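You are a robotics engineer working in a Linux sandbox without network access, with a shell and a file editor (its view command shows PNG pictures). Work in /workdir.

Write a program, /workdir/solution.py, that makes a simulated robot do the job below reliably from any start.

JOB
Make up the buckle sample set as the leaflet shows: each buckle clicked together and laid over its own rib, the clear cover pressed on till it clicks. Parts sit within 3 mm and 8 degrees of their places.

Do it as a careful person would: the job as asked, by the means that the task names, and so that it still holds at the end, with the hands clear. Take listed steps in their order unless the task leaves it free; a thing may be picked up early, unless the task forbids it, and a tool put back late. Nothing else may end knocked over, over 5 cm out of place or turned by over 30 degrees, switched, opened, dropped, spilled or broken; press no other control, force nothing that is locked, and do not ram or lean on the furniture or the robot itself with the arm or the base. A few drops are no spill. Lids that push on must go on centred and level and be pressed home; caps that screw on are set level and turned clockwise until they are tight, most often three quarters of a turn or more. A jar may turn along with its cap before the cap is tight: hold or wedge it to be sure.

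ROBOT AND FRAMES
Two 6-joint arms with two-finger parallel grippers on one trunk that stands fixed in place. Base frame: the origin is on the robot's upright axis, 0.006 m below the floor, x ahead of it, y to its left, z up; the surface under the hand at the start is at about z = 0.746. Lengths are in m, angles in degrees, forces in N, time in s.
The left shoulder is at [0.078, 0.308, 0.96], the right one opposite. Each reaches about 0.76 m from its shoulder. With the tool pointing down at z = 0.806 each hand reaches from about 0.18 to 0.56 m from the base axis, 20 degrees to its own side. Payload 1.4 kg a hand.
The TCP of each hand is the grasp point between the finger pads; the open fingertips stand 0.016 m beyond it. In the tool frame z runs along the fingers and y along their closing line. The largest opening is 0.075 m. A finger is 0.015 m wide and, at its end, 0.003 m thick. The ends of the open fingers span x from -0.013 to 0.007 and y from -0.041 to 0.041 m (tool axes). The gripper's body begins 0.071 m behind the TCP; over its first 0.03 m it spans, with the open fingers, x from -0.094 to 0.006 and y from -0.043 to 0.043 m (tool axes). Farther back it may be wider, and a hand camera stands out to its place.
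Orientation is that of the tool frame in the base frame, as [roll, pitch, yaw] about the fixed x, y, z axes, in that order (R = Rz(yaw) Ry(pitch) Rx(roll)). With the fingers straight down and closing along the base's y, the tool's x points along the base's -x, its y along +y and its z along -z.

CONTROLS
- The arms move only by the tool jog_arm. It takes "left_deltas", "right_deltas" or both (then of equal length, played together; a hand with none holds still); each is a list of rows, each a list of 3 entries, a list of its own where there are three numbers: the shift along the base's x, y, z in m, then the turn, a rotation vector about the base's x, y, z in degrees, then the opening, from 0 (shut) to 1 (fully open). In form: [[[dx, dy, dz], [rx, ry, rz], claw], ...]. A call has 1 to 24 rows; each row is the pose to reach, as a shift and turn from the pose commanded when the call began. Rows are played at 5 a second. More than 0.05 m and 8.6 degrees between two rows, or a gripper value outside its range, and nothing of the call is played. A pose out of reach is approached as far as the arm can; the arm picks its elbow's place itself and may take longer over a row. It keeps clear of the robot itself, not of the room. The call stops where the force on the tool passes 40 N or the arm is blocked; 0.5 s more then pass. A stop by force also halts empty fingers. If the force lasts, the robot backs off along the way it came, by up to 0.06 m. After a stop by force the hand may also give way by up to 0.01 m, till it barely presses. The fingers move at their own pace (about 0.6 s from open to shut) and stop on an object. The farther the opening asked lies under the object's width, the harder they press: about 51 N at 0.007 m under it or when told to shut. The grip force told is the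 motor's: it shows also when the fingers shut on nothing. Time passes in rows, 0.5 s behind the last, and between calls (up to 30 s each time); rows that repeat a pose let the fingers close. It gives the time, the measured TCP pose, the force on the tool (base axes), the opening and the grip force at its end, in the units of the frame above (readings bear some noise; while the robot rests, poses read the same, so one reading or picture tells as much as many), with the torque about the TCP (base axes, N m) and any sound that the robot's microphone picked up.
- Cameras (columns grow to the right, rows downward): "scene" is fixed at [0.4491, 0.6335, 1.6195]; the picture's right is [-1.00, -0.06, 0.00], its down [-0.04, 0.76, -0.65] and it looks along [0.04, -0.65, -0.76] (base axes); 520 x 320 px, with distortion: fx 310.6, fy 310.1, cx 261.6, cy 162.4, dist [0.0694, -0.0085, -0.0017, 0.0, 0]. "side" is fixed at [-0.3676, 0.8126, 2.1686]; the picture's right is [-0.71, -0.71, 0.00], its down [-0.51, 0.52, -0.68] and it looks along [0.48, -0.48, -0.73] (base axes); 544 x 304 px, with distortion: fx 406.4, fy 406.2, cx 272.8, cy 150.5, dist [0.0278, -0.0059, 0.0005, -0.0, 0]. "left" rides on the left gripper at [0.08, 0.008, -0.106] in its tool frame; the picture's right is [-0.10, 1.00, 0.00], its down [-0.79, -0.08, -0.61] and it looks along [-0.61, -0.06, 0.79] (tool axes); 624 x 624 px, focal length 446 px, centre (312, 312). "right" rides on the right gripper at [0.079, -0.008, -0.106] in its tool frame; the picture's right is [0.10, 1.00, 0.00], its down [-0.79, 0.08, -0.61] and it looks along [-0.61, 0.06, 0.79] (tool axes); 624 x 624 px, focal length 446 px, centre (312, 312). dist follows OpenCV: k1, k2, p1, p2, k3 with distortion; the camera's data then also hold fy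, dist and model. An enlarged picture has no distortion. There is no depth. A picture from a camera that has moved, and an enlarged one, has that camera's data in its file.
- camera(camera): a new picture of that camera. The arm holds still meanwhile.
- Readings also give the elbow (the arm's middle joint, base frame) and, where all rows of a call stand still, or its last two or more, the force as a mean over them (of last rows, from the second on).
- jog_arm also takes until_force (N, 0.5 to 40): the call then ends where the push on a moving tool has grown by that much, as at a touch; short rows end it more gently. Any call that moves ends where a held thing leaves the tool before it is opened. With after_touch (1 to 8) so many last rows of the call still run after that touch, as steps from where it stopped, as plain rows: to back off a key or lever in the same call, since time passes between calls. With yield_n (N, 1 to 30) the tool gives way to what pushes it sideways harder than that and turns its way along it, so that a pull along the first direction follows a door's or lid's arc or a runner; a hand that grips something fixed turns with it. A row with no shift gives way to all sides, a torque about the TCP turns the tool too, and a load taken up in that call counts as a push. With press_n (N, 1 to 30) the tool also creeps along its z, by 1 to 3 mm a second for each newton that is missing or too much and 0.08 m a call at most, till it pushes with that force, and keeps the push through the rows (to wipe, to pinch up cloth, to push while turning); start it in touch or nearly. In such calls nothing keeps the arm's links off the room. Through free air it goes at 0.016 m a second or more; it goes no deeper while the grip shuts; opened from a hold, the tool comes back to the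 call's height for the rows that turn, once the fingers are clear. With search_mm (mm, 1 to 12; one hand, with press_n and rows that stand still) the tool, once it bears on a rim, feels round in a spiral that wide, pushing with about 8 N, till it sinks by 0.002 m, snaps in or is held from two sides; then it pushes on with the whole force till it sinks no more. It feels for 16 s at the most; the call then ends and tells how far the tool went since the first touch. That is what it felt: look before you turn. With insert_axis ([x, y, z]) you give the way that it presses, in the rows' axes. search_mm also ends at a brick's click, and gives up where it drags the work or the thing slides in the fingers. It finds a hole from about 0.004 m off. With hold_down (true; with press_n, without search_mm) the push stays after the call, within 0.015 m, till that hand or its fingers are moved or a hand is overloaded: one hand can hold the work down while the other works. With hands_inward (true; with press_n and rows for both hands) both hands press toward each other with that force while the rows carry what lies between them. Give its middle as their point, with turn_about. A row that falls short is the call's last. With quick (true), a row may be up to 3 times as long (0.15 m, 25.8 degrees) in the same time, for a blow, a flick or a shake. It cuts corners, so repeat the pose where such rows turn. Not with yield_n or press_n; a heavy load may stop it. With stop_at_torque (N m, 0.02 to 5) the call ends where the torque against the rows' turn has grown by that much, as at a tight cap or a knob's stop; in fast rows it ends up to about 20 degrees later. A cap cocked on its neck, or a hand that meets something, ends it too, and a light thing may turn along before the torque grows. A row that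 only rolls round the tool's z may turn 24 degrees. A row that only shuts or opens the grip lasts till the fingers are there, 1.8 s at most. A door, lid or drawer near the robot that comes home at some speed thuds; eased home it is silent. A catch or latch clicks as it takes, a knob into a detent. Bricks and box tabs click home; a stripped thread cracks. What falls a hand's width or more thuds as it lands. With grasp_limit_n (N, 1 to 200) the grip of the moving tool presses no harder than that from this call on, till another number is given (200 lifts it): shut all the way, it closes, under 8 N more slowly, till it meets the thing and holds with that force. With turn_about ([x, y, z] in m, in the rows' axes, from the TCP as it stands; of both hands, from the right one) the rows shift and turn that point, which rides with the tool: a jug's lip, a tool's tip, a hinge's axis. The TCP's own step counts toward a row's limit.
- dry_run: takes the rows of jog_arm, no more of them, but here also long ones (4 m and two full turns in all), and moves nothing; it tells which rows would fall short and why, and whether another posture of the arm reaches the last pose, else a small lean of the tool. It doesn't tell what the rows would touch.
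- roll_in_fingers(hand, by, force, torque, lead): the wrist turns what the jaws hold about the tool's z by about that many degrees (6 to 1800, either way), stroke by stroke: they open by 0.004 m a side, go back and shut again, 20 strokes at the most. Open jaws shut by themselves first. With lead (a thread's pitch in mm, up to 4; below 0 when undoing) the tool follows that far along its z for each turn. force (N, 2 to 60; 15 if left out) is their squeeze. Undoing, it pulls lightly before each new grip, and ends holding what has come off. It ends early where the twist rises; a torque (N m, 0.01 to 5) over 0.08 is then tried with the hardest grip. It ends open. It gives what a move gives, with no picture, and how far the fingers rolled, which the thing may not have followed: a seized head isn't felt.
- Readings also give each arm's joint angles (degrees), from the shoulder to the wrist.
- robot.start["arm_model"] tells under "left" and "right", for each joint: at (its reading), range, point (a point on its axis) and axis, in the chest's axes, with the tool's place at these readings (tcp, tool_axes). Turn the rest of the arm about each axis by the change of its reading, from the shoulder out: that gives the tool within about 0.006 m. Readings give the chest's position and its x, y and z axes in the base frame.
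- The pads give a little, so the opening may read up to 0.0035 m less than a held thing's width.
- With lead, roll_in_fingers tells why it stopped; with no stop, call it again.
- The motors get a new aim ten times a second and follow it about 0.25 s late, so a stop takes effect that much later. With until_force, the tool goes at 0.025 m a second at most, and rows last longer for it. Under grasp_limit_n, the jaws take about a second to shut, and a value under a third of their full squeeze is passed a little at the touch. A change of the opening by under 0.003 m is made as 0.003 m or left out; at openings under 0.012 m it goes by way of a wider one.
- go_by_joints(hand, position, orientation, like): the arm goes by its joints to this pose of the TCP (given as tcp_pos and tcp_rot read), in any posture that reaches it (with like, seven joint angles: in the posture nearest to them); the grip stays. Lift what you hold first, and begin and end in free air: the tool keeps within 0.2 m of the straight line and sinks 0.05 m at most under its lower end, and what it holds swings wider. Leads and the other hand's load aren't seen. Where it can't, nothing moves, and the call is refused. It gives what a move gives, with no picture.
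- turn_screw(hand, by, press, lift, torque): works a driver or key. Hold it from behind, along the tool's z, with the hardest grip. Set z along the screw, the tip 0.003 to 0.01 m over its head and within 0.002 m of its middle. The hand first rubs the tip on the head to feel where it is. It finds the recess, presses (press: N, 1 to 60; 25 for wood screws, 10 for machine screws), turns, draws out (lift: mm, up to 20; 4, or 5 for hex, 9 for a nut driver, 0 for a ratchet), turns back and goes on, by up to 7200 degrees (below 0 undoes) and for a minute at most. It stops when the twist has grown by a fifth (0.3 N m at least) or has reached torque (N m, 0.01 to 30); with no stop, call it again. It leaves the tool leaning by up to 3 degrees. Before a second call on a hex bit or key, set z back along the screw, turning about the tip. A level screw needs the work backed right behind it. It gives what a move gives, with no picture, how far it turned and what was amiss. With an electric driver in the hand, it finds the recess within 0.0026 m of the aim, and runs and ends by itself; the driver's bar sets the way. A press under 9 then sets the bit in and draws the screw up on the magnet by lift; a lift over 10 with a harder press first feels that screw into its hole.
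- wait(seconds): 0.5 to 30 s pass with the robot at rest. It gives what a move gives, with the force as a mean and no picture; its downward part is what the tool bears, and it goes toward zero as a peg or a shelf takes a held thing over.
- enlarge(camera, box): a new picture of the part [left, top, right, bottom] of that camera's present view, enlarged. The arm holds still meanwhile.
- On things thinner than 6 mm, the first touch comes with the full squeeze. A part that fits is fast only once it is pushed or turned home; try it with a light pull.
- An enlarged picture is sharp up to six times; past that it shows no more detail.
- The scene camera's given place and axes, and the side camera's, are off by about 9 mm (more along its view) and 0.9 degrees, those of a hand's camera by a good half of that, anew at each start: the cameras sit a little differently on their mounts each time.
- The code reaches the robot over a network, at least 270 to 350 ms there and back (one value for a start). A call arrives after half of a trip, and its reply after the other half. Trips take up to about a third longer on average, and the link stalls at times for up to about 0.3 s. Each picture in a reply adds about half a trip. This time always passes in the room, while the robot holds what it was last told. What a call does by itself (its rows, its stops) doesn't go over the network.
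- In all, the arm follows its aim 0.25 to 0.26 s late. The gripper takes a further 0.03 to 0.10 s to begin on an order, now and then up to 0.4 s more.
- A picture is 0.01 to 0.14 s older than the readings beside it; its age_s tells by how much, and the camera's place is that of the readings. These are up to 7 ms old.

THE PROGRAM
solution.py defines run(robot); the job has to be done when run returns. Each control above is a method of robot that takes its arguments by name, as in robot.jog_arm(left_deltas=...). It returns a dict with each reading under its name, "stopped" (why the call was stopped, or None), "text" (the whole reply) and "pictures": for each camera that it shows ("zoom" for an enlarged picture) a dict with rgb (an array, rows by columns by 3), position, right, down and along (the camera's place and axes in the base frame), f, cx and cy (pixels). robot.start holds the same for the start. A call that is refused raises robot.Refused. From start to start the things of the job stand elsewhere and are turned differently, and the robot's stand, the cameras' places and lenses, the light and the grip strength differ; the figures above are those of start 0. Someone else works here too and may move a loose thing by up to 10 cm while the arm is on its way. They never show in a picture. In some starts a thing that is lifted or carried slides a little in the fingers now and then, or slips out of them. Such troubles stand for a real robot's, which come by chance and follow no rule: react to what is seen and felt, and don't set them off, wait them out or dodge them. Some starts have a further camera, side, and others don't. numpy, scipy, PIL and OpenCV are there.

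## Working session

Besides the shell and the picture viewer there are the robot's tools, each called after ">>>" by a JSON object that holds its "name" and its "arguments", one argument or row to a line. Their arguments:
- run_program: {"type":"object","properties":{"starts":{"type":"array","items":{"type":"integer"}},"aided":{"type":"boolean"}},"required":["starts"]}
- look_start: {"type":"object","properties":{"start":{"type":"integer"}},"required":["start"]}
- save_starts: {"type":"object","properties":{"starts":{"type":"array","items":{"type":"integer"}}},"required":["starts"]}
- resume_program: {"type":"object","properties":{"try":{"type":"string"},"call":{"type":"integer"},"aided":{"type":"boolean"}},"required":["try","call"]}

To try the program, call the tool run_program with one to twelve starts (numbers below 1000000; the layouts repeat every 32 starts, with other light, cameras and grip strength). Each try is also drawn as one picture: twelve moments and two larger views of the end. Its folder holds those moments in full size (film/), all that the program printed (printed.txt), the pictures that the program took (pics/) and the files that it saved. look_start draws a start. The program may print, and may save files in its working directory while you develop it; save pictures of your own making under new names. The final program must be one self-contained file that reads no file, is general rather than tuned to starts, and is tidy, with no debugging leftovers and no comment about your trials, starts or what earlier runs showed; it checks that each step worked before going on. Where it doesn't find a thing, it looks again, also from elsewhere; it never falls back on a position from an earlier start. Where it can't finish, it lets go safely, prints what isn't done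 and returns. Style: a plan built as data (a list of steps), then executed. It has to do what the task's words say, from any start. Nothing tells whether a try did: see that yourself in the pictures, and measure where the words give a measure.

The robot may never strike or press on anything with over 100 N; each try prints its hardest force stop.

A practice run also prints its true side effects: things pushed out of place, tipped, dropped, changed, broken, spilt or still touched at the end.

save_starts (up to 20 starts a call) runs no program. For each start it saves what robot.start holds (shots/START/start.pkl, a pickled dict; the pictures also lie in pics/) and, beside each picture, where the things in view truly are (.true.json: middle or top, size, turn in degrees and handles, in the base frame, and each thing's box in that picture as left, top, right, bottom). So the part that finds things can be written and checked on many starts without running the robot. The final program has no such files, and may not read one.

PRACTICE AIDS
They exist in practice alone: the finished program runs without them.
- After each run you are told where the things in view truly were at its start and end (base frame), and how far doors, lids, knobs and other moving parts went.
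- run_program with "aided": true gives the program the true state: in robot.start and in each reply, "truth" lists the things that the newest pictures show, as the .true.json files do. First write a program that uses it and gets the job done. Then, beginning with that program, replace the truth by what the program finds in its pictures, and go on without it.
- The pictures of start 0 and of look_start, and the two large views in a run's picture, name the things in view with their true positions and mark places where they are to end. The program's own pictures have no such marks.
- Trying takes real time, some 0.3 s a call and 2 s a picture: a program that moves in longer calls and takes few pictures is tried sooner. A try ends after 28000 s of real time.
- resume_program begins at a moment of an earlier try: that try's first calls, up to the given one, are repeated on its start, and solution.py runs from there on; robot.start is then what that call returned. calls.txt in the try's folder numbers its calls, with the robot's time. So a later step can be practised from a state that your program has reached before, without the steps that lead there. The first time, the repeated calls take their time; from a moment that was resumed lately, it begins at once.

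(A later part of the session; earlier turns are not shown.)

View /workdir/pics/m.png

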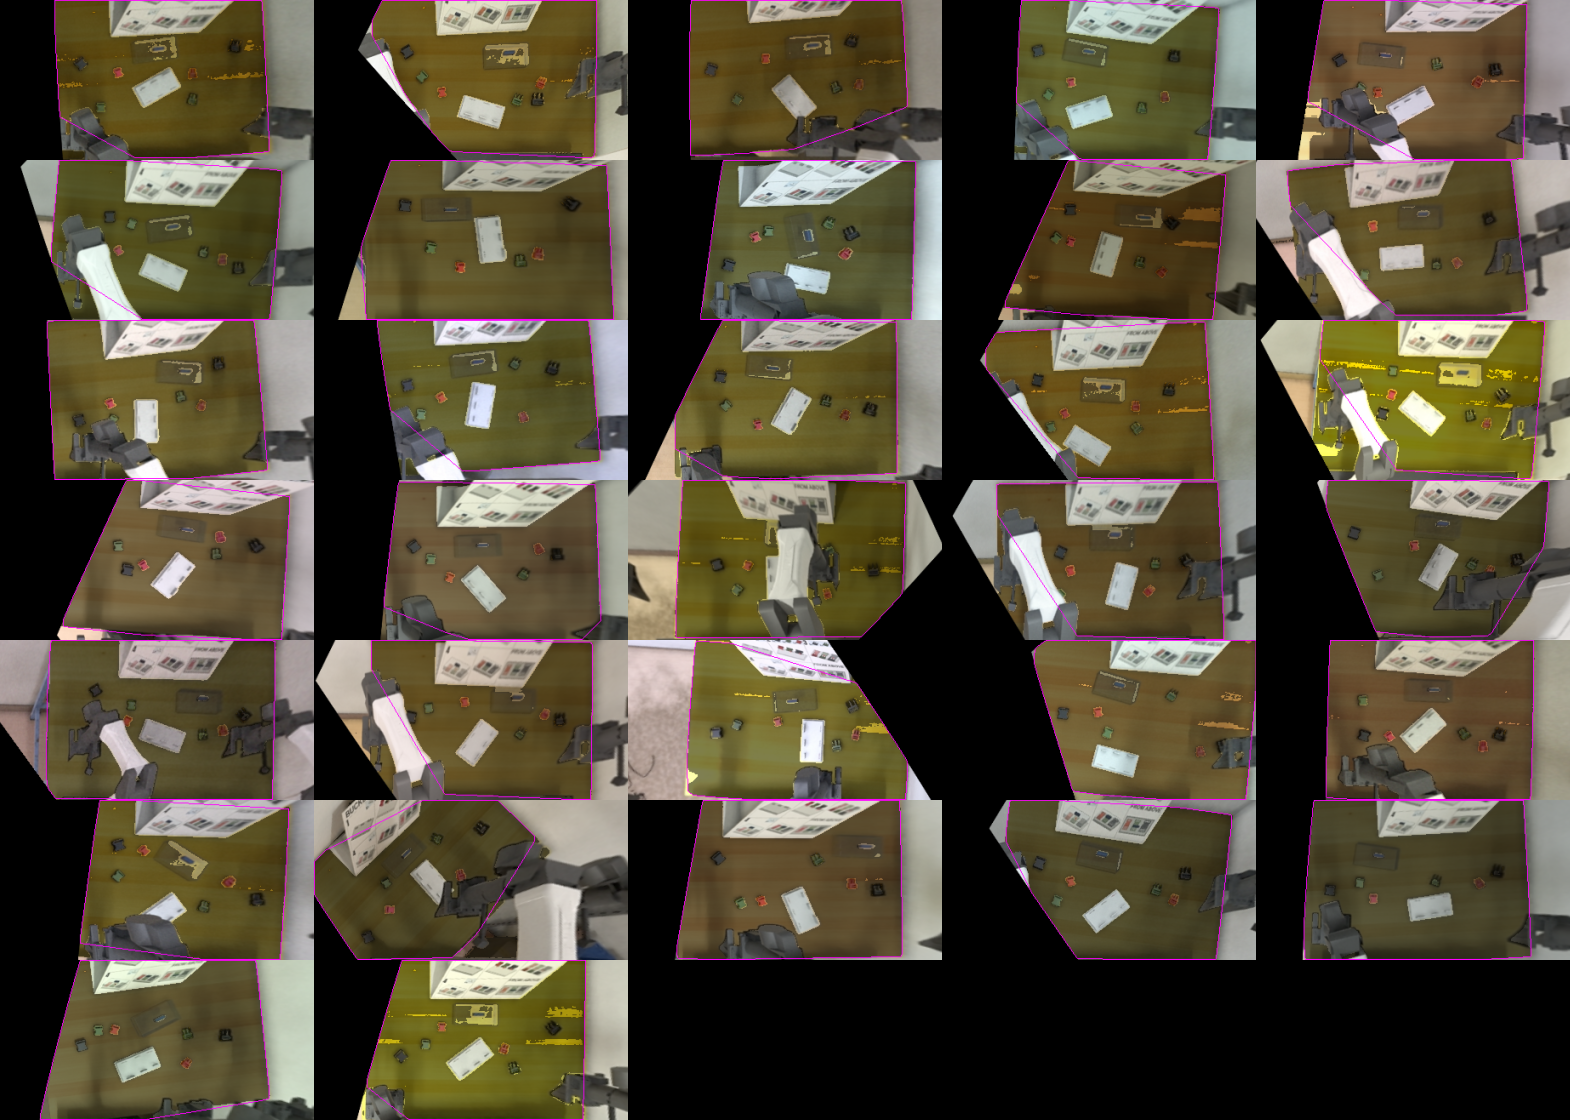

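```bash
cd /workdir && ls -la . src exp && cat mk.sh st.sh && wc -l src/*.py exp/*.py
```

```text
.:
total 212
drwxr-xr-x  9 agent agent  4096 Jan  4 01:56 .
drwxr-xr-x 22 root  root   4096 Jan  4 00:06 ..
-rw-r--r--  1 agent agent 57598 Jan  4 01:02 basefits.pkl
-rw-r--r--  1 agent agent  1836 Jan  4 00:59 c2.py
-rw-r--r--  1 agent agent  2760 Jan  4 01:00 c3.py
-rw-r--r--  1 agent agent  2448 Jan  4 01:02 c4.py
-rw-r--r--  1 agent agent  4215 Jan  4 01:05 c6.py
-rw-r--r--  1 agent agent  3098 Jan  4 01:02 dev.py
drwxr-xr-x  2 agent agent  4096 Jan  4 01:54 exp
-rw-r--r--  1 agent agent  1983 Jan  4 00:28 kin.py
-rw-r--r--  1 agent agent  2136 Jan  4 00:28 lib1.py
-rwxr-xr-x  1 agent agent   306 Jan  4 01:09 mk.sh
-rw-r--r--  1 agent agent   801 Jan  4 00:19 mont.py
drwxr-xr-x  2 agent agent  4096 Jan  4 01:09 old
drwxr-xr-x  2 agent agent  4096 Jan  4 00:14 pics
drwxr-xr-x 22 agent agent  4096 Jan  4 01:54 runs
drwxr-xr-x 34 agent agent  4096 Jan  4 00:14 shots
-rw-r--r--  1 agent agent 40025 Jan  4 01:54 solution.py
drwxr-xr-x  2 agent agent  4096 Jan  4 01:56 src
-rwxr-xr-x  1 agent agent    69 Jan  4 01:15 st.sh
drwxr-xr-x  3 agent agent  4096 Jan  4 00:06 start0
-rw-r--r--  1 agent agent  1146 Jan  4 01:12 t1.py
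-rw-r--r--  1 agent agent   990 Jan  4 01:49 t2.py
-rw-r--r--  1 agent agent   330 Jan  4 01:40 t3.py
-rw-r--r--  1 agent agent   677 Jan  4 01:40 t4.py
-rw-r--r--  1 agent agent   520 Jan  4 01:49 t5.py
-rw-r--r--  1 agent agent  1820 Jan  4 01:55 t6.py
-rw-r--r--  1 agent agent  1359 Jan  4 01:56 t7.py

exp:
total 48
drwxr-xr-x 2 agent agent 4096 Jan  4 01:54 .
drwxr-xr-x 9 agent agent 4096 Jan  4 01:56 ..
-rw-r--r-- 1 agent agent 1499 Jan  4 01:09 e1.py
-rw-r--r-- 1 agent agent  925 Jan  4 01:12 e2.py
-rw-r--r-- 1 agent agent  848 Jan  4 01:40 e3.py
-rw-r--r-- 1 agent agent  971 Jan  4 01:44 e4.py
-rw-r--r-- 1 agent agent 1011 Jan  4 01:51 e5.py
-rw-r--r-- 1 agent agent 4383 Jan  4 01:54 lib.py
-rw-r--r-- 1 agent agent 5879 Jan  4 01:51 state.py
-rw-r--r-- 1 agent agent  180 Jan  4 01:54 verbose.py

src:
total 56
drwxr-xr-x 2 agent agent  4096 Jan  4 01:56 .
drwxr-xr-x 9 agent agent  4096 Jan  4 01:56 ..
-rw-r--r-- 1 agent agent  4248 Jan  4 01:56 a_geom.py
-rw-r--r-- 1 agent agent 10078 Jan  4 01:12 b_fit.py
-rw-r--r-- 1 agent agent  7888 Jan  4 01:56 c_shapes.py
-rw-r--r-- 1 agent agent  4424 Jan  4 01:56 cc_find.py
-rw-r--r-- 1 agent agent  9045 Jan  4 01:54 d_arm.py
#!/bin/bash
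# mk.sh [exp files]: solution.py = src/*.py + experiment
cd /workdir; python3 - "$@" <<'P'
import sys,glob
open('solution.py','w').write('\n\n'.join(open(f).read().strip('\n')+'\n' for f in sorted(glob.glob('src/*.py'))+sys.argv[1:]))
compile(open('solution.py').read(),'solution.py','exec')
P
python3 -c "print('STATE=%r'%open('$1','rb').read())" > exp/state.py
  138 src/a_geom.py
  205 src/b_fit.py
  172 src/c_shapes.py
   82 src/cc_find.py
  184 src/d_arm.py
   20 exp/e1.py
   14 exp/e2.py
   12 exp/e3.py
   14 exp/e4.py
   12 exp/e5.py
   63 exp/lib.py
    1 exp/state.py
    4 exp/verbose.py
  921 total
```

```bash
cd /workdir && cat src/a_geom.py src/b_fit.py
```

```text
"""Makes up the buckle sample set: housings over their ribs, tongues clicked in, cover pressed on.

Lengths are in mm and angles in degrees. Poses are 4 x 4 matrices. Every thing has its origin on
its underside, with z up and, once assembled, y pointing from the base's labels to its ribs.
"""
import itertools
from collections import namedtuple

import cv2
import numpy as np
from scipy.optimize import least_squares
from scipy.spatial import ConvexHull
from scipy.spatial.transform import Rotation

inv, norm = np.linalg.inv, np.linalg.norm


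# ---------------------------------------------------------------- poses

def shift(x=0.0, y=0.0, z=0.0):
    T = np.eye(4)
    T[:3, 3] = x, y, z
    return T


def turn(axis, angle):
    c, s = np.cos(np.radians(angle)), np.sin(np.radians(angle))
    i, j = (axis + 1) % 3, (axis + 2) % 3
    T = np.eye(4)
    T[i, i], T[i, j], T[j, i], T[j, j] = c, -s, s, c
    return T


def rx(angle):
    return turn(0, angle)


def ry(angle):
    return turn(1, angle)


def rz(angle):
    return turn(2, angle)


def pose(rotation, position):
    T = shift(*position)
    T[:3, :3] = rotation
    return T


def apply(T, points):
    return np.asarray(points, float) @ T[:3, :3].T + T[:3, 3]


def twist(x):
    return pose(Rotation.from_rotvec(x[3:], degrees=True).as_matrix(), x[:3])


def untwist(T):
    return np.r_[T[:3, 3], Rotation.from_matrix(T[:3, :3]).as_rotvec(degrees=True)]


def offset(A, B):
    """Shift and turn of pose B from pose A, in A's axes."""
    return untwist(inv(A) @ B)


def yaw_of(T):
    return np.degrees(np.arctan2(T[1, 0], T[0, 0]))


def level(T):
    return shift(*T[:3, 3]) @ rz(yaw_of(T))


def wrap(angle, period=360):
    return (angle + period / 2) % period - period / 2


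def unit(v):
    return v / np.maximum(norm(v, axis=-1, keepdims=True), 1e-9)


# ---------------------------------------------------------------- kinematics

SIDE = {"left": 1, "right": -1}
UPPER_ARM, FOREARM, WRIST = 264.0, np.hypot(245, 60), 74.0
STRAIGHT = np.degrees(np.arctan2(60, 245))          # elbow angle of the stretched arm
WRIST_TO_TCP = np.array([44.0, 0.0, 166.3])
JOINT_MIN = np.array([-120, -60, STRAIGHT + 12, -88, -88, -118])
JOINT_MAX = np.array([120, 118, 160, 88, 88, 118])
DOWN = ry(180)                                      # fingers down, camera toward the robot
TIP = 16.0                                          # fingertips beyond the TCP


def shoulder(hand):
    return np.array([60.0, 300.0 * SIDE[hand], 960.0])


def chain(hand, q):
    """Frames at the shoulder, elbow, forearm's end, wrist and TCP."""
    A = shift(*shoulder(hand)) @ rz(q[0]) @ shift(20) @ ry(q[1])
    B = A @ shift(z=UPPER_ARM) @ ry(q[2] - STRAIGHT)
    C = B @ shift(z=FOREARM) @ ry(q[3] + STRAIGHT - 90)
    D = C @ shift(WRIST) @ rz(q[4]) @ rx(q[5]) @ ry(90)
    return A, B, C, D, D @ shift(*WRIST_TO_TCP)


def forward(hand, q):
    return chain(hand, q)[-1]


def jacobian(hand, q, point=np.eye(4)):
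    """Shift and turn, per degree of each joint, of a pose that rides with the tool."""
    here = forward(hand, q) @ point
    return np.array([offset(here, forward(hand, q + d) @ point) for d in 0.1 * np.eye(6)]).T / 0.1


def inverse(hand, T):
    """Joint angles for a TCP pose; beyond the arm's length, those that come nearest."""
    w = apply(T, -WRIST_TO_TCP) - shoulder(hand)
    azimuth = np.arctan2(w[1], w[0])
    M = rz(-np.degrees(azimuth)) @ T @ ry(-90)
    pitch = np.arctan2(-M[2, 0], M[0, 0])
    r, z = np.hypot(w[0], w[1]) - 20 - WRIST * np.cos(pitch), w[2] + WRIST * np.sin(pitch)
    cosine = (r * r + z * z - UPPER_ARM ** 2 - FOREARM ** 2) / (2 * UPPER_ARM * FOREARM)
    bend = max(np.arccos(np.clip(cosine, -1, 1)), np.radians(JOINT_MIN[2] - STRAIGHT))
    lean = np.arctan2(r, z) - np.arctan2(FOREARM * np.sin(bend), UPPER_ARM + FOREARM * cosine)
    q = np.degrees([azimuth, lean, bend, pitch - lean - bend,
                    np.arcsin(np.clip(M[1, 0], -1, 1)), np.arctan2(-M[1, 2], M[1, 1])])
    return q + [0, 0, STRAIGHT, 90 - STRAIGHT, 0, 0]


def leeway(hand, T):
    """Least distance of any joint from its limit at this pose; not above zero out of reach."""
    q = inverse(hand, T)
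    return min((q - JOINT_MIN).min(), (JOINT_MAX - q).min())
# ---------------------------------------------------------------- pictures and edge fitting

class View:
    """A picture without distortion and the pose of its camera."""

    def __init__(self, picture, camera=None, screens=()):
        self.rgb = picture["rgb"].astype(np.float32)
        self.f = picture["f"]
        self.centre = np.array([picture["cx"], picture["cy"]]) - 0.5
        self.camera = camera_pose(picture) if camera is None else camera
        self.eye = self.camera[:3, 3]
        self.size = np.array(self.rgb.shape[1::-1])
        self.screens = list(screens)                # (solids, pose) of what hides the room
        if picture.get("dist") is not None:
            K = np.array([[self.f, 0, self.centre[0]], [0, self.f, self.centre[1]], [0, 0, 1]])
            lens = K.copy()
            lens[1, 1] = picture.get("fy", self.f)
            self.rgb = cv2.undistort(self.rgb, lens, np.array(picture["dist"], float), None, K)

    def project(self, points):
        c = (np.asarray(points) - self.eye) @ self.camera[:3, :3]
        return self.centre + self.f * c[..., :2] / np.maximum(c[..., 2:], 1)

    def on_plane(self, pixels, z):
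        flat = (np.asarray(pixels, float) - self.centre) / self.f
        rays = np.concatenate([flat, np.ones_like(flat[..., :1])], -1) @ self.camera[:3, :3].T
        return self.eye + rays * (z - self.eye[2]) / np.minimum(rays[..., 2:], -1e-3)

    def box(self, point, radius):
        """The part of the picture that shows `radius` mm round a point."""
        half = self.size / 2 * min(2 * radius * self.f / norm(point - self.eye) / self.size.min(), 1)
        middle = np.clip(self.project(point), half, self.size - half)
        return [int(round(v)) for v in np.r_[middle - half, middle + half]]

    def shows(self, points, screens=(), border=4):
        pixels = self.project(points)
        seen = ((pixels > border) & (pixels < self.size - 1 - border)).all(1)
        for solids, X in self.screens + list(screens):
            back = inv(X)
            seen &= ~crossed(solids, apply(back, self.eye), apply(back, points), -1.2, 10)
        return seen


def camera_pose(picture):
    axes = np.column_stack([picture["right"], picture["down"], picture["along"]])
    return pose(Rotation.from_matrix(axes).as_matrix(), 1000 * np.array(picture["position"]))


def sample(image, pixels):
    pixels = pixels.astype(np.float32)
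    return cv2.remap(image, pixels[..., 0], pixels[..., 1], cv2.INTER_LINEAR,
                     borderMode=cv2.BORDER_REPLICATE)


def hull(points):
    return np.unique(ConvexHull(points).equations.round(4), axis=0)


def prism(polygon, z0, z1):
    return hull([(x, y, z) for x, y in polygon for z in (z0, z1)])


def rect(x0, x1, y0, y1):
    return [(x0, y0), (x1, y0), (x1, y1), (x0, y1)]


def mirrored(points):
    return [(-x, y) for x, y in points[::-1]]


def crossed(solids, eye, points, shrink, reach):
    """Whether each ray from the eye, `reach` times as far as its point, meets a convex solid."""
    hit = np.zeros(len(points), bool)
    for planes in solids:
        slope = (points - eye) @ planes[:, :3].T
        slope[np.abs(slope) < 1e-9] = 1e-9
        t = -(planes[:, :3] @ eye + planes[:, 3] + shrink) / slope
        enters = np.maximum(np.where(slope < 0, t, 0).max(1), 0)
        hit |= enters < np.minimum(np.where(slope > 0, t, reach).min(1), reach)
    return hit


class Shape:
    """Points along a thing's edges, with the convex solids that hide some of them from view.

    Each edge has a `tone`, a mix of red, green and blue that rises outward where the edge is part
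    of the outline. With `inner` 1 an edge also counts where it hides more of the thing itself,
    with 2 also where it is only a crease; there the picture darkens outward.
    """

    def __init__(self, spacing):
        self.spacing, self.solids, self.rows = spacing, [], np.zeros((0, 17))

    def edge(self, a, b, face, side, tone, fillet=0.0, inner=0):
        a, b = np.array(a, float), np.array(b, float)
        count = max(1, int(round(norm(b - a) / self.spacing)))
        points = a + np.outer((np.arange(count) + 0.5) / count, b - a)
        rest = np.r_[unit(b - a), face, side, tone, fillet, inner]
        self.rows = np.vstack([self.rows, np.hstack([points, np.tile(rest, (count, 1))])])

    def rim(self, polygon, z, up, tone, fillet=0.0, inner=0, closed=True):
        """Level edges round an anticlockwise polygon (clockwise for a hole)."""
        for a, b in zip(polygon, polygon[1:] + polygon[:1] * closed):
            side = unit(np.array([b[1] - a[1], a[0] - b[0], 0.0]))
            self.edge((*a, z), (*b, z), (0, 0, up), side, tone, fillet, inner)

    def posts(self, corners, z0, z1, tone, fillet):
        middle = np.mean(corners, axis=0)
        for corner in corners:
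            sx, sy = np.sign(corner - middle)
            self.edge((*corner, z0 + 1), (*corner, z1 - 1), (sx, 0, 0), (0, sy, 0), tone, fillet)

    def box(self, corners, z0, z1, tone, fillet):
        self.rim(corners, z1, 1, tone, fillet)
        self.rim(corners, z0, -1, tone, fillet)
        self.posts(corners, z0, z1, tone, fillet)

    def seen_from(self, view, X, screens):
        """Visible edge points, their directions, outward normals, tones and outline flags."""
        points, along, face, side, tone = (self.rows[:, i:i + 3] for i in range(0, 15, 3))
        fillet, inner = self.rows[:, 15], self.rows[:, 16]
        eye = apply(inv(X), view.eye)
        rays = unit(points - eye)
        across = np.cross(along, rays)
        out = unit(across)
        crease = (rays * face).sum(1) * (rays * side).sum(1) > 0
        outward = side + face * np.where(crease, -1, 1)[:, None]
        out *= np.where((out * outward).sum(1) < 0, -1, 1)[:, None]
        keep = (~crease | (inner > 1)) & (norm(across, axis=1) > 0.3)
        keep &= view.shows(apply(X, points), screens)
        keep[keep] = ~crossed(self.solids, eye, points[keep], 0.1, 1)
        outline = keep & ~crease
        outline[outline] = ~crossed(self.solids, eye, (points + 0.9 * out)[outline], 0, 10)
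        keep &= outline | (inner > 0)
        tone = np.where(outline[:, None], tone, -0.5)
        rounding = np.where(crease, 0, fillet * (1 - (out * outward).sum(1)))
        points = points + out * rounding[:, None] - (0.3 * fillet * crease)[:, None] * (face + side)
        return points[keep], along[keep], out[keep], tone[keep], outline[keep], keep


def find_edges(view, shape, X, reach, screens=()):
    """Looks across each visible edge point, `reach` mm either way, for the step in the picture.

    Gives the points, their normals, the steps' offsets and contrasts, pixels per mm and the
    outline flags.
    """
    points, along, out, tone, outline, _ = shape.seen_from(view, X, screens)
    if len(points) < 8:
        return None
    pixels = view.project(apply(X, points))
    tangent = unit(view.project(apply(X, points + 0.1 * along)) - pixels)
    normal = (view.project(apply(X, points + 0.1 * out)) - pixels) / 0.1
    normal -= tangent * (normal * tangent).sum(1, keepdims=True)
    scale = np.maximum(norm(normal, axis=1), 1e-3)
    half = int(np.clip(reach * np.median(scale), 3, 70))
    steps = np.arange(-half - 3, half + 4)
    lines = pixels[:, None] + steps[None, :, None] * unit(normal)[:, None]
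    colours = sum(sample(view.rgb, lines + k * tangent[:, None]) for k in (-2, -1, 0, 1, 2)) / 5
    profile = np.einsum("nsc,nc->ns", colours, tone).astype(np.float32)
    profile = cv2.GaussianBlur(profile, (9, 1), 0.7 + half / 40, borderType=cv2.BORDER_REPLICATE)
    slope = (profile[:, 2:] - profile[:, :-2])[:, 1:-1]
    light = cv2.blur(colours.max(2), (9, 1), borderType=cv2.BORDER_REPLICATE)[:, 3:-3] + 25
    before, here, after = slope[:, :-2], slope[:, 1:-1], slope[:, 2:]
    contrast = np.where((here >= before) & (here > after), np.maximum(here, 0) / light, 0)
    best = np.arange(len(points)), (contrast * np.exp(-(steps[3:-3] / half) ** 2)).argmax(1)
    fine = 0.5 * (after - before)[best] / np.maximum((2 * here - before - after)[best], 1e-6)
    found = (best[1] - half + np.clip(fine, -0.5, 0.5)) / scale
    return points, out, found, contrast[best], scale, outline


class Fit:
    """The pose of a shape that best explains a view, starting from a guess.

    `spread` is how far the pose may be expected to lie from `prior`, along and about its own axes.
    `score` is the share of the visible edges that were found where the pose puts them.
    """

    def __init__(self, view, shape, guess, spread, reaches, screens=(), prior=None):
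        self.pose, self.score, self.count, self.cov = guess, 0.0, 0, np.diag(np.square(spread))
        prior = guess if prior is None else prior
        stiffness = np.diag(1 / np.square(np.array(spread, float)))
        for reach in reaches:
            edges = find_edges(view, shape, self.pose, reach, screens)
            if edges is None:
                return
            points, out, found, contrast, scale, outline = edges
            trust = np.minimum(contrast / max(np.median(contrast), 0.03), 1) ** 2
            trust *= np.where(outline, 1, 0.5)
            A = np.hstack([out, np.radians(np.cross(points, out))])
            pull = stiffness @ offset(self.pose, prior)
            step = np.zeros(6)
            for softness in (1.0, 0.5, 0.3, 0.2, 0.2):
                miss = (found - A @ step) / np.maximum(softness * reach, 0.6 / scale)
                weight = trust * scale ** 2 / (1 + miss ** 2) ** 2 / (2 + 3 * reach ** 2)
                information = A.T @ (A * weight[:, None]) + stiffness
                step = np.linalg.solve(information, A.T @ (weight * found) + pull)
            self.pose = self.pose @ twist(step)
            self.cov = inv(information)
        edges = find_edges(view, shape, self.pose, 2.0, screens)
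        if edges is not None:
            _, _, found, contrast, scale, _ = edges
            hits = (np.abs(found) < np.maximum(0.45, 0.9 / scale)) & (contrast > 0.025)
            self.score, self.count = hits.mean(), len(hits)
```

```bash
cd /workdir && cat src/c_shapes.py src/cc_find.py
```

```text
# ---------------------------------------------------------------- the things

class Buckle:
    """Sizes of one buckle; housing and tongue share their origin, the middle of the mouth."""

    FRAME = 25.7                                    # length of the tongue's frame

    def __init__(self, colour, strap, height, length, rib_x, tone):
        self.colour, self.strap, self.height, self.length = colour, strap, height, length
        self.tone, self.width, self.prongs = tone, strap + 9, length - 15.4
        self.seat = shift(rib_x, -4.05, DECK)       # its place on the base
        self.slot_y, self.rib_height = length - 8, height - 2


FLANGE, DECK = 4.0, 11.6                            # heights of the base's two steps
ROOF, KNOB = 32.4, 46.6                             # heights of the cover and of its knob
BUCKLES = [Buckle("red", 25, 12, 40, -69.1, (-0.3, 1, 0)),
           Buckle("green", 32, 13, 44, -8.6, (1, -0.3, 0)),
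           Buckle("black", 40, 15, 49, 60.45, (0.5, 0.5, -0.3))]


def housing_shape(b):
    shape, e, L, H = Shape(1.2), b.width / 2, b.length, b.height + 0.2
    near, far, waist, slant = (L - 16.4) / 3, L - 14.9, e - 6, L / 12
    side = [(e, 0), (e, near), (waist + 0.7, near + slant - 0.5), (waist, near + slant + 1.5),
            (waist, far - slant - 2.7), (waist + 0.9, far - slant - 0.5), (e, far), (e, L)]
    shape.rim(side + mirrored(side), H, 1, b.tone, 1.0)
    shape.rim(side + mirrored(side), 0, -1, b.tone, 1.0)
    shape.posts(rect(-e, e, 0, L), 0, H, b.tone, 1.0)
    shape.rim(rect(3.9 - e, e - 3.9, L - 11.25, L - 4.75)[::-1], H, 1, b.tone, 0.3, inner=1)
    halves = (side[:3], [(waist, near), (waist, far)], side[5:7] + [(e, L - 11.25)],
              [(e, L - 4.75), (e, L)])
    shape.solids = [prism(half + mirrored(half), 0, H) for half in halves]
    shape.solids += [prism(rect(s * (e - 3.9), s * e, far, L), 0, H) for s in (1, -1)]
    return shape


def tongue_shape(b):
    shape, e, L, H, low = Shape(1.2), b.width / 2, b.prongs, b.height - 0.1, 2.65
    frame, barb = rect(-e, e, -b.FRAME, 0), 0.38 * L
    shape.box(frame, 0, H, b.tone, 0.7)
    shape.rim(rect(4 - e, e - 4, 4.9 - b.FRAME, -6.7)[::-1], H, 1, b.tone, 0.5, inner=1)
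    prong = [(e - 3.35, 0), (e - 3.35, barb), (e - 0.95, barb), (e - 1.35, 0.615 * L),
             (e - 5.15, L - 0.7), (e - 7.45, L - 1), (e - 6.2, barb), (e - 6.2, 0)]
    guide = [(2.4, 0), (2.4, L - 4.05), (1, L)]
    guide += mirrored(guide)
    for line in (prong, mirrored(prong), guide):
        shape.rim(line, H - low, 1, b.tone, 0.2, closed=False)
        shape.rim(line, low, -1, b.tone, 0.2, closed=False)
    stem = rect(e - 6.2, e - 3.35, -1, barb + 1)
    pieces = guide, prong[2:7], mirrored(prong[2:7]), stem, mirrored(stem)
    shape.solids = [prism(frame, 0, H)] + [prism(piece, low, H - low) for piece in pieces]
    return shape


def base_shape():
    shape, tone = Shape(2.5), (0.15, 0.15, -1)
    flange, deck = rect(-102, 102, -54, 54), rect(-95.75, 95.75, -47.7, 47.7)
    shape.rim(flange, FLANGE, 1, tone, 0.5)
    shape.rim(flange, FLANGE - 0.3, -1, tone)
    shape.rim(deck, DECK, 1, tone, inner=2)
    shape.solids = [prism(flange, FLANGE - 0.3, FLANGE), prism(deck, FLANGE - 0.3, DECK)]
    shape.spacing = 1.5
    for b in BUCKLES:
        x, y, _ = apply(b.seat, [0, b.slot_y, 0])
        rib = rect(x - b.strap / 2 + 0.35, x + b.strap / 2 - 0.35, y - 2.37, y + 2.37)
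        shape.rim(rib, DECK + b.rib_height, 1, tone, 0.1, inner=2)
        shape.solids.append(prism(rib, DECK - 1, DECK + b.rib_height))
    return shape


def cover_shape():
    shape, tone = Shape(4.0), (0.6, 0.6, -0.8)
    walls, knob = rect(-99.5, 99.5, -51.25, 51.25), rect(-23.8, 23.8, -6.75, 6.75)
    shape.rim(walls, ROOF, 1, tone, 4.3)
    shape.rim(walls, 0, -1, tone, 0.3)
    shape.posts(walls, 0, ROOF, tone, 4.0)
    shape.spacing = 1.0
    shape.box(knob, ROOF - 1.35, KNOB, (0.7, 0.5, -0.4), 1.35)
    shape.solids = [prism(knob, ROOF - 1.35, KNOB)]
    return shape


def finger_shape(opening):
    """The outlines of both fingers, in the tool's frame."""
    shape, tone = Shape(1.0), (0.5, 0.5, -0.2)
    for s in (1, -1):
        def at(x, y, z):
            return x, s * (opening / 2 + y), z
        inner = [at(5.26, 0.25, TIP), at(-7.15, 0, 14.54), at(-33.2, 1, -16), at(-53.7, 2.6, -38)]
        outer = [inner[0], at(5.26, 3.1, TIP), at(5.83, 7.63, -11.75), at(6.18, 23.3, -50)]
        for i in range(3):
            shape.spacing = 2.0 if i else 1.0
            shape.edge(*inner[i:i + 2], (0, -s, 0), (-0.8, 0, 0.6) if i else (0, 0, 1), tone)
            shape.edge(*outer[i:i + 2], (1, 0, 0), (0, s, 0.2) if i else (0, 0, 1), tone)
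    return shape


def hand_solids(opening):
    solids = [prism(rect(-94, 6, -75, 75), -100, -64)]
    sections = (TIP, 5.3, -7, 0, 3), (-12, 6, -30, 0.5, 7.6), (-70, 6, -84, 2, 32)
    for s in (1, -1):
        rings = [[(x, s * (opening / 2 + y), z) for x in (front, back) for y in (inner, outer)]
                 for z, front, back, inner, outer in sections]
        solids += [hull(rings[0] + rings[1]), hull(rings[1] + rings[2])]
    return solids




def hold(x, y, z, yaw, tilt):
    """The tool's pose with its pads at x, y, its tips at height z and its camera behind `yaw`."""
    T = rz(yaw) @ ry(-tilt) @ DOWN @ shift(1, 0, 5 - TIP)
    return shift(x, y, z - apply(T, [(5.3, 0, TIP), (-7, 0, TIP - 1.5)])[:, 2].min()) @ T


Grip = namedtuple("Grip", "x y z yaw width fine")   # `fine`: fit for setting the thing in its seat


class Thing:
    """A part of the set: its shape, the box round it, the ways to grip it and where it lies."""

    def __init__(self, name, colour, shape, low, high, grips, seat=None, period=360):
        self.name, self.colour, self.shape, self.grips = name, colour, shape, grips
        self.seat, self.period = seat, period
        self.low, self.high = np.array([*low, 0.0]), np.array(high, float)
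        self.middle = (self.low + self.high) * (0.5, 0.5, 0)
        self.place, self.carrier = None, None       # its pose in the room, or on the carrier

    @property
    def pose(self):
        return self.carrier.pose @ self.place if self.carrier else self.place

    def put(self, X, carrier=None):
        self.place, self.carrier = inv(carrier.pose) @ X if carrier else X, carrier

    def at(self, spot, yaw):
        return shift(*spot) @ rz(yaw) @ shift(*-self.middle)

    def underside(self):
        xs, ys = (np.linspace(a, b, int((b - a) / 30) + 2) for a, b in zip(self.low[:2], self.high))
        return np.array([(x, y, 0) for x in xs for y in ys])

    def distance(self, points):
        local = apply(inv(self.pose), points)
        return np.maximum(self.low - local, local - self.high).max(-1)


def make_base():
    ribs = [apply(b.seat, [0, b.slot_y, 2.5]) for b in BUCKLES]
    grips = [Grip(*rib, yaw, 4.7, False) for rib in ribs for yaw in (0, 180)]
    return Thing("base", "white", base_shape(), (-102, -54), (102, 54, DECK), grips)


def make_housing(b):
    grips = [Grip(0, b.slot_y, 3, yaw, b.width, yaw == 90) for yaw in (90, 270)]
    grips += [Grip(0, b.length / 2, 2, yaw, b.length, False) for yaw in (0, 180)]
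    return Thing(b.colour + " housing", b.colour, housing_shape(b), (-b.width / 2, 0),
                 (b.width / 2, b.length, b.height), grips, b.seat)


def make_tongue(b):
    grips = [Grip(0, -12, 3, yaw, b.width, yaw == 90) for yaw in (90, 270)]
    return Thing(b.colour + " tongue", b.colour, tongue_shape(b), (-b.width / 2, -b.FRAME),
                 (b.width / 2, b.prongs, b.height), grips, b.seat)


def make_cover():
    grips = [Grip(0, 0, ROOF + 3, yaw, 47.6, True) for yaw in (90, 270)]
    grips += [Grip(0, 0, ROOF + 3, yaw, 13.5, False) for yaw in (0, 180)]
    return Thing("cover", "blue", cover_shape(), (-99.5, -51.25), (99.5, 51.25, KNOB), grips,
                 shift(z=FLANGE), period=180)
# ---------------------------------------------------------------- finding things

CELL = 4.0
CELLS = np.dstack(np.meshgrid(np.arange(150, 900, CELL), np.arange(-780, 700, CELL), [0.0]))


def box_mean(image, size):
    return cv2.blur(image.astype(np.float32), (int(size / CELL) | 1,) * 2)


class Chart:
    """A view laid out on the level plane at height z."""

    def __init__(self, view, z):
        self.points = CELLS + (0, 0, z)
        self.seen = view.shows(self.points.reshape(-1, 3), border=1).reshape(CELLS.shape[:2])
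        self.rgb = sample(view.rgb, view.project(self.points)) * self.seen[..., None]
        r, g, b = self.rgb.transpose(2, 0, 1) + 4
        self.red, self.blue = (r - g) / (r + g), (b - r) / (b + r)
        self.green = (g - np.maximum(r, b)) / (g + np.maximum(r, b))
        self.wood = self.seen & (b < 0.8 * np.minimum(r, g)) & (self.red < 0.3)
        usual = self.wood & (norm(CELLS - (480, 0, 0), axis=2) < 300)
        for tint, tolerance in ((self.red, 0.07), (self.blue, 0.2)) * int(usual.sum() > 200):
            self.wood &= np.abs(tint - np.median(tint[usual])) < tolerance
        if self.wood.any():
            self.red = self.red - np.median(self.red[self.wood])

    def likeness(self, colour):
        """How much each cell looks like the middle of a thing of this colour on the table."""
        light = self.rgb[..., 1]
        if colour == "white":
            wood_light = box_mean(light * self.wood, 300) / (box_mean(self.wood, 300) + 1e-3)
            pale = self.seen & ~self.wood & (self.rgb[..., 2] > 0.75 * wood_light)
            return box_mean(pale, 100) * np.minimum(box_mean(self.wood, 260), 0.6)
        around = cv2.morphologyEx(light, cv2.MORPH_CLOSE, np.ones((25, 25)))
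        dark = self.seen * (1 - light / (around + 1))
        tints = {"red": (self.red - 0.05) / 0.15, "green": (self.green + 0.02) / 0.08,
                 "blue": (self.blue + 0.02) / 0.15}
        tints = {name: np.clip(tint, 0, 1) for name, tint in tints.items()}
        tints["black"] = np.clip((dark - 0.5) / 0.2, 0, 1) * (1 - 0.8 * np.max(list(tints.values()), 0))
        blob = box_mean(np.clip((dark - 0.2) / 0.15, 0, 1) * (0.15 + tints[colour]), 28)
        return blob * np.clip(box_mean(self.wood, 120) / 0.4, 0.25, 1)

    def spots(self, colour, count):
        likeness = self.likeness(colour)
        for _ in range(count):
            if likeness.max() < 0.06:
                return
            spot = self.points.reshape(-1, 3)[likeness.argmax()]
            yield spot
            likeness[norm(self.points - spot, axis=2) < (90 if colour == "white" else 36)] = 0

    def table(self, spot):
        """The outline of the table top that this spot is on."""
        solid = cv2.morphologyEx(self.wood.astype(np.uint8), cv2.MORPH_OPEN, np.ones((7, 7)))
        labels = cv2.connectedComponents(solid)[1]
        near = labels[(solid > 0) & (norm(self.points - spot, axis=2) < 220)]
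        return self.points[np.isin(labels, near)][:, :2]


def search(view, thing, spot, radius, spread, screens=(), yaws=None):
    """The best fit of a thing that lies about level, with its middle within `radius` of the spot."""
    step = 4.0 if thing.colour == "white" else 2.0
    smooth = cv2.GaussianBlur(view.rgb, (0, 0), max(0.5 * step * view.f / norm(spot - view.eye), 0.5))
    span = np.arange(-radius, radius + 0.1, step)
    grid = np.array([(x, y, 0) for x in span for y in span])
    guesses = []
    for yaw in np.arange(0, thing.period, 16 / step) if yaws is None else yaws:
        X = thing.at(spot, yaw)
        points, _, out, tone, outline, _ = thing.shape.seen_from(view, X, screens)
        some = np.flatnonzero(outline)[::max(outline.sum() // 50, 1)]
        if len(some) < 20:
            continue
        inner, outer = (sample(smooth, view.project(apply(X, points[some] + d * out[some]) + grid[:, None]))
                        for d in (-step, step))
        rise = ((outer - inner) * tone[some]).sum(2) / (np.maximum(inner, outer)[..., 1] + 25)
        merit = np.clip(rise / 0.2, -1, 1).mean(1)
        guesses.append((merit.max(), shift(*grid[merit.argmax()]) @ X))
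    guesses.sort(key=lambda guess: -guess[0])
    fits = [Fit(view, thing.shape, X, spread, (2.5 * step, 1.5 * step, 2, 1, 1), screens)
            for _, X in guesses[:5]]
    return max(fits, key=lambda fit: fit.score, default=Fit(view, thing.shape, np.eye(4), spread, ()))
```

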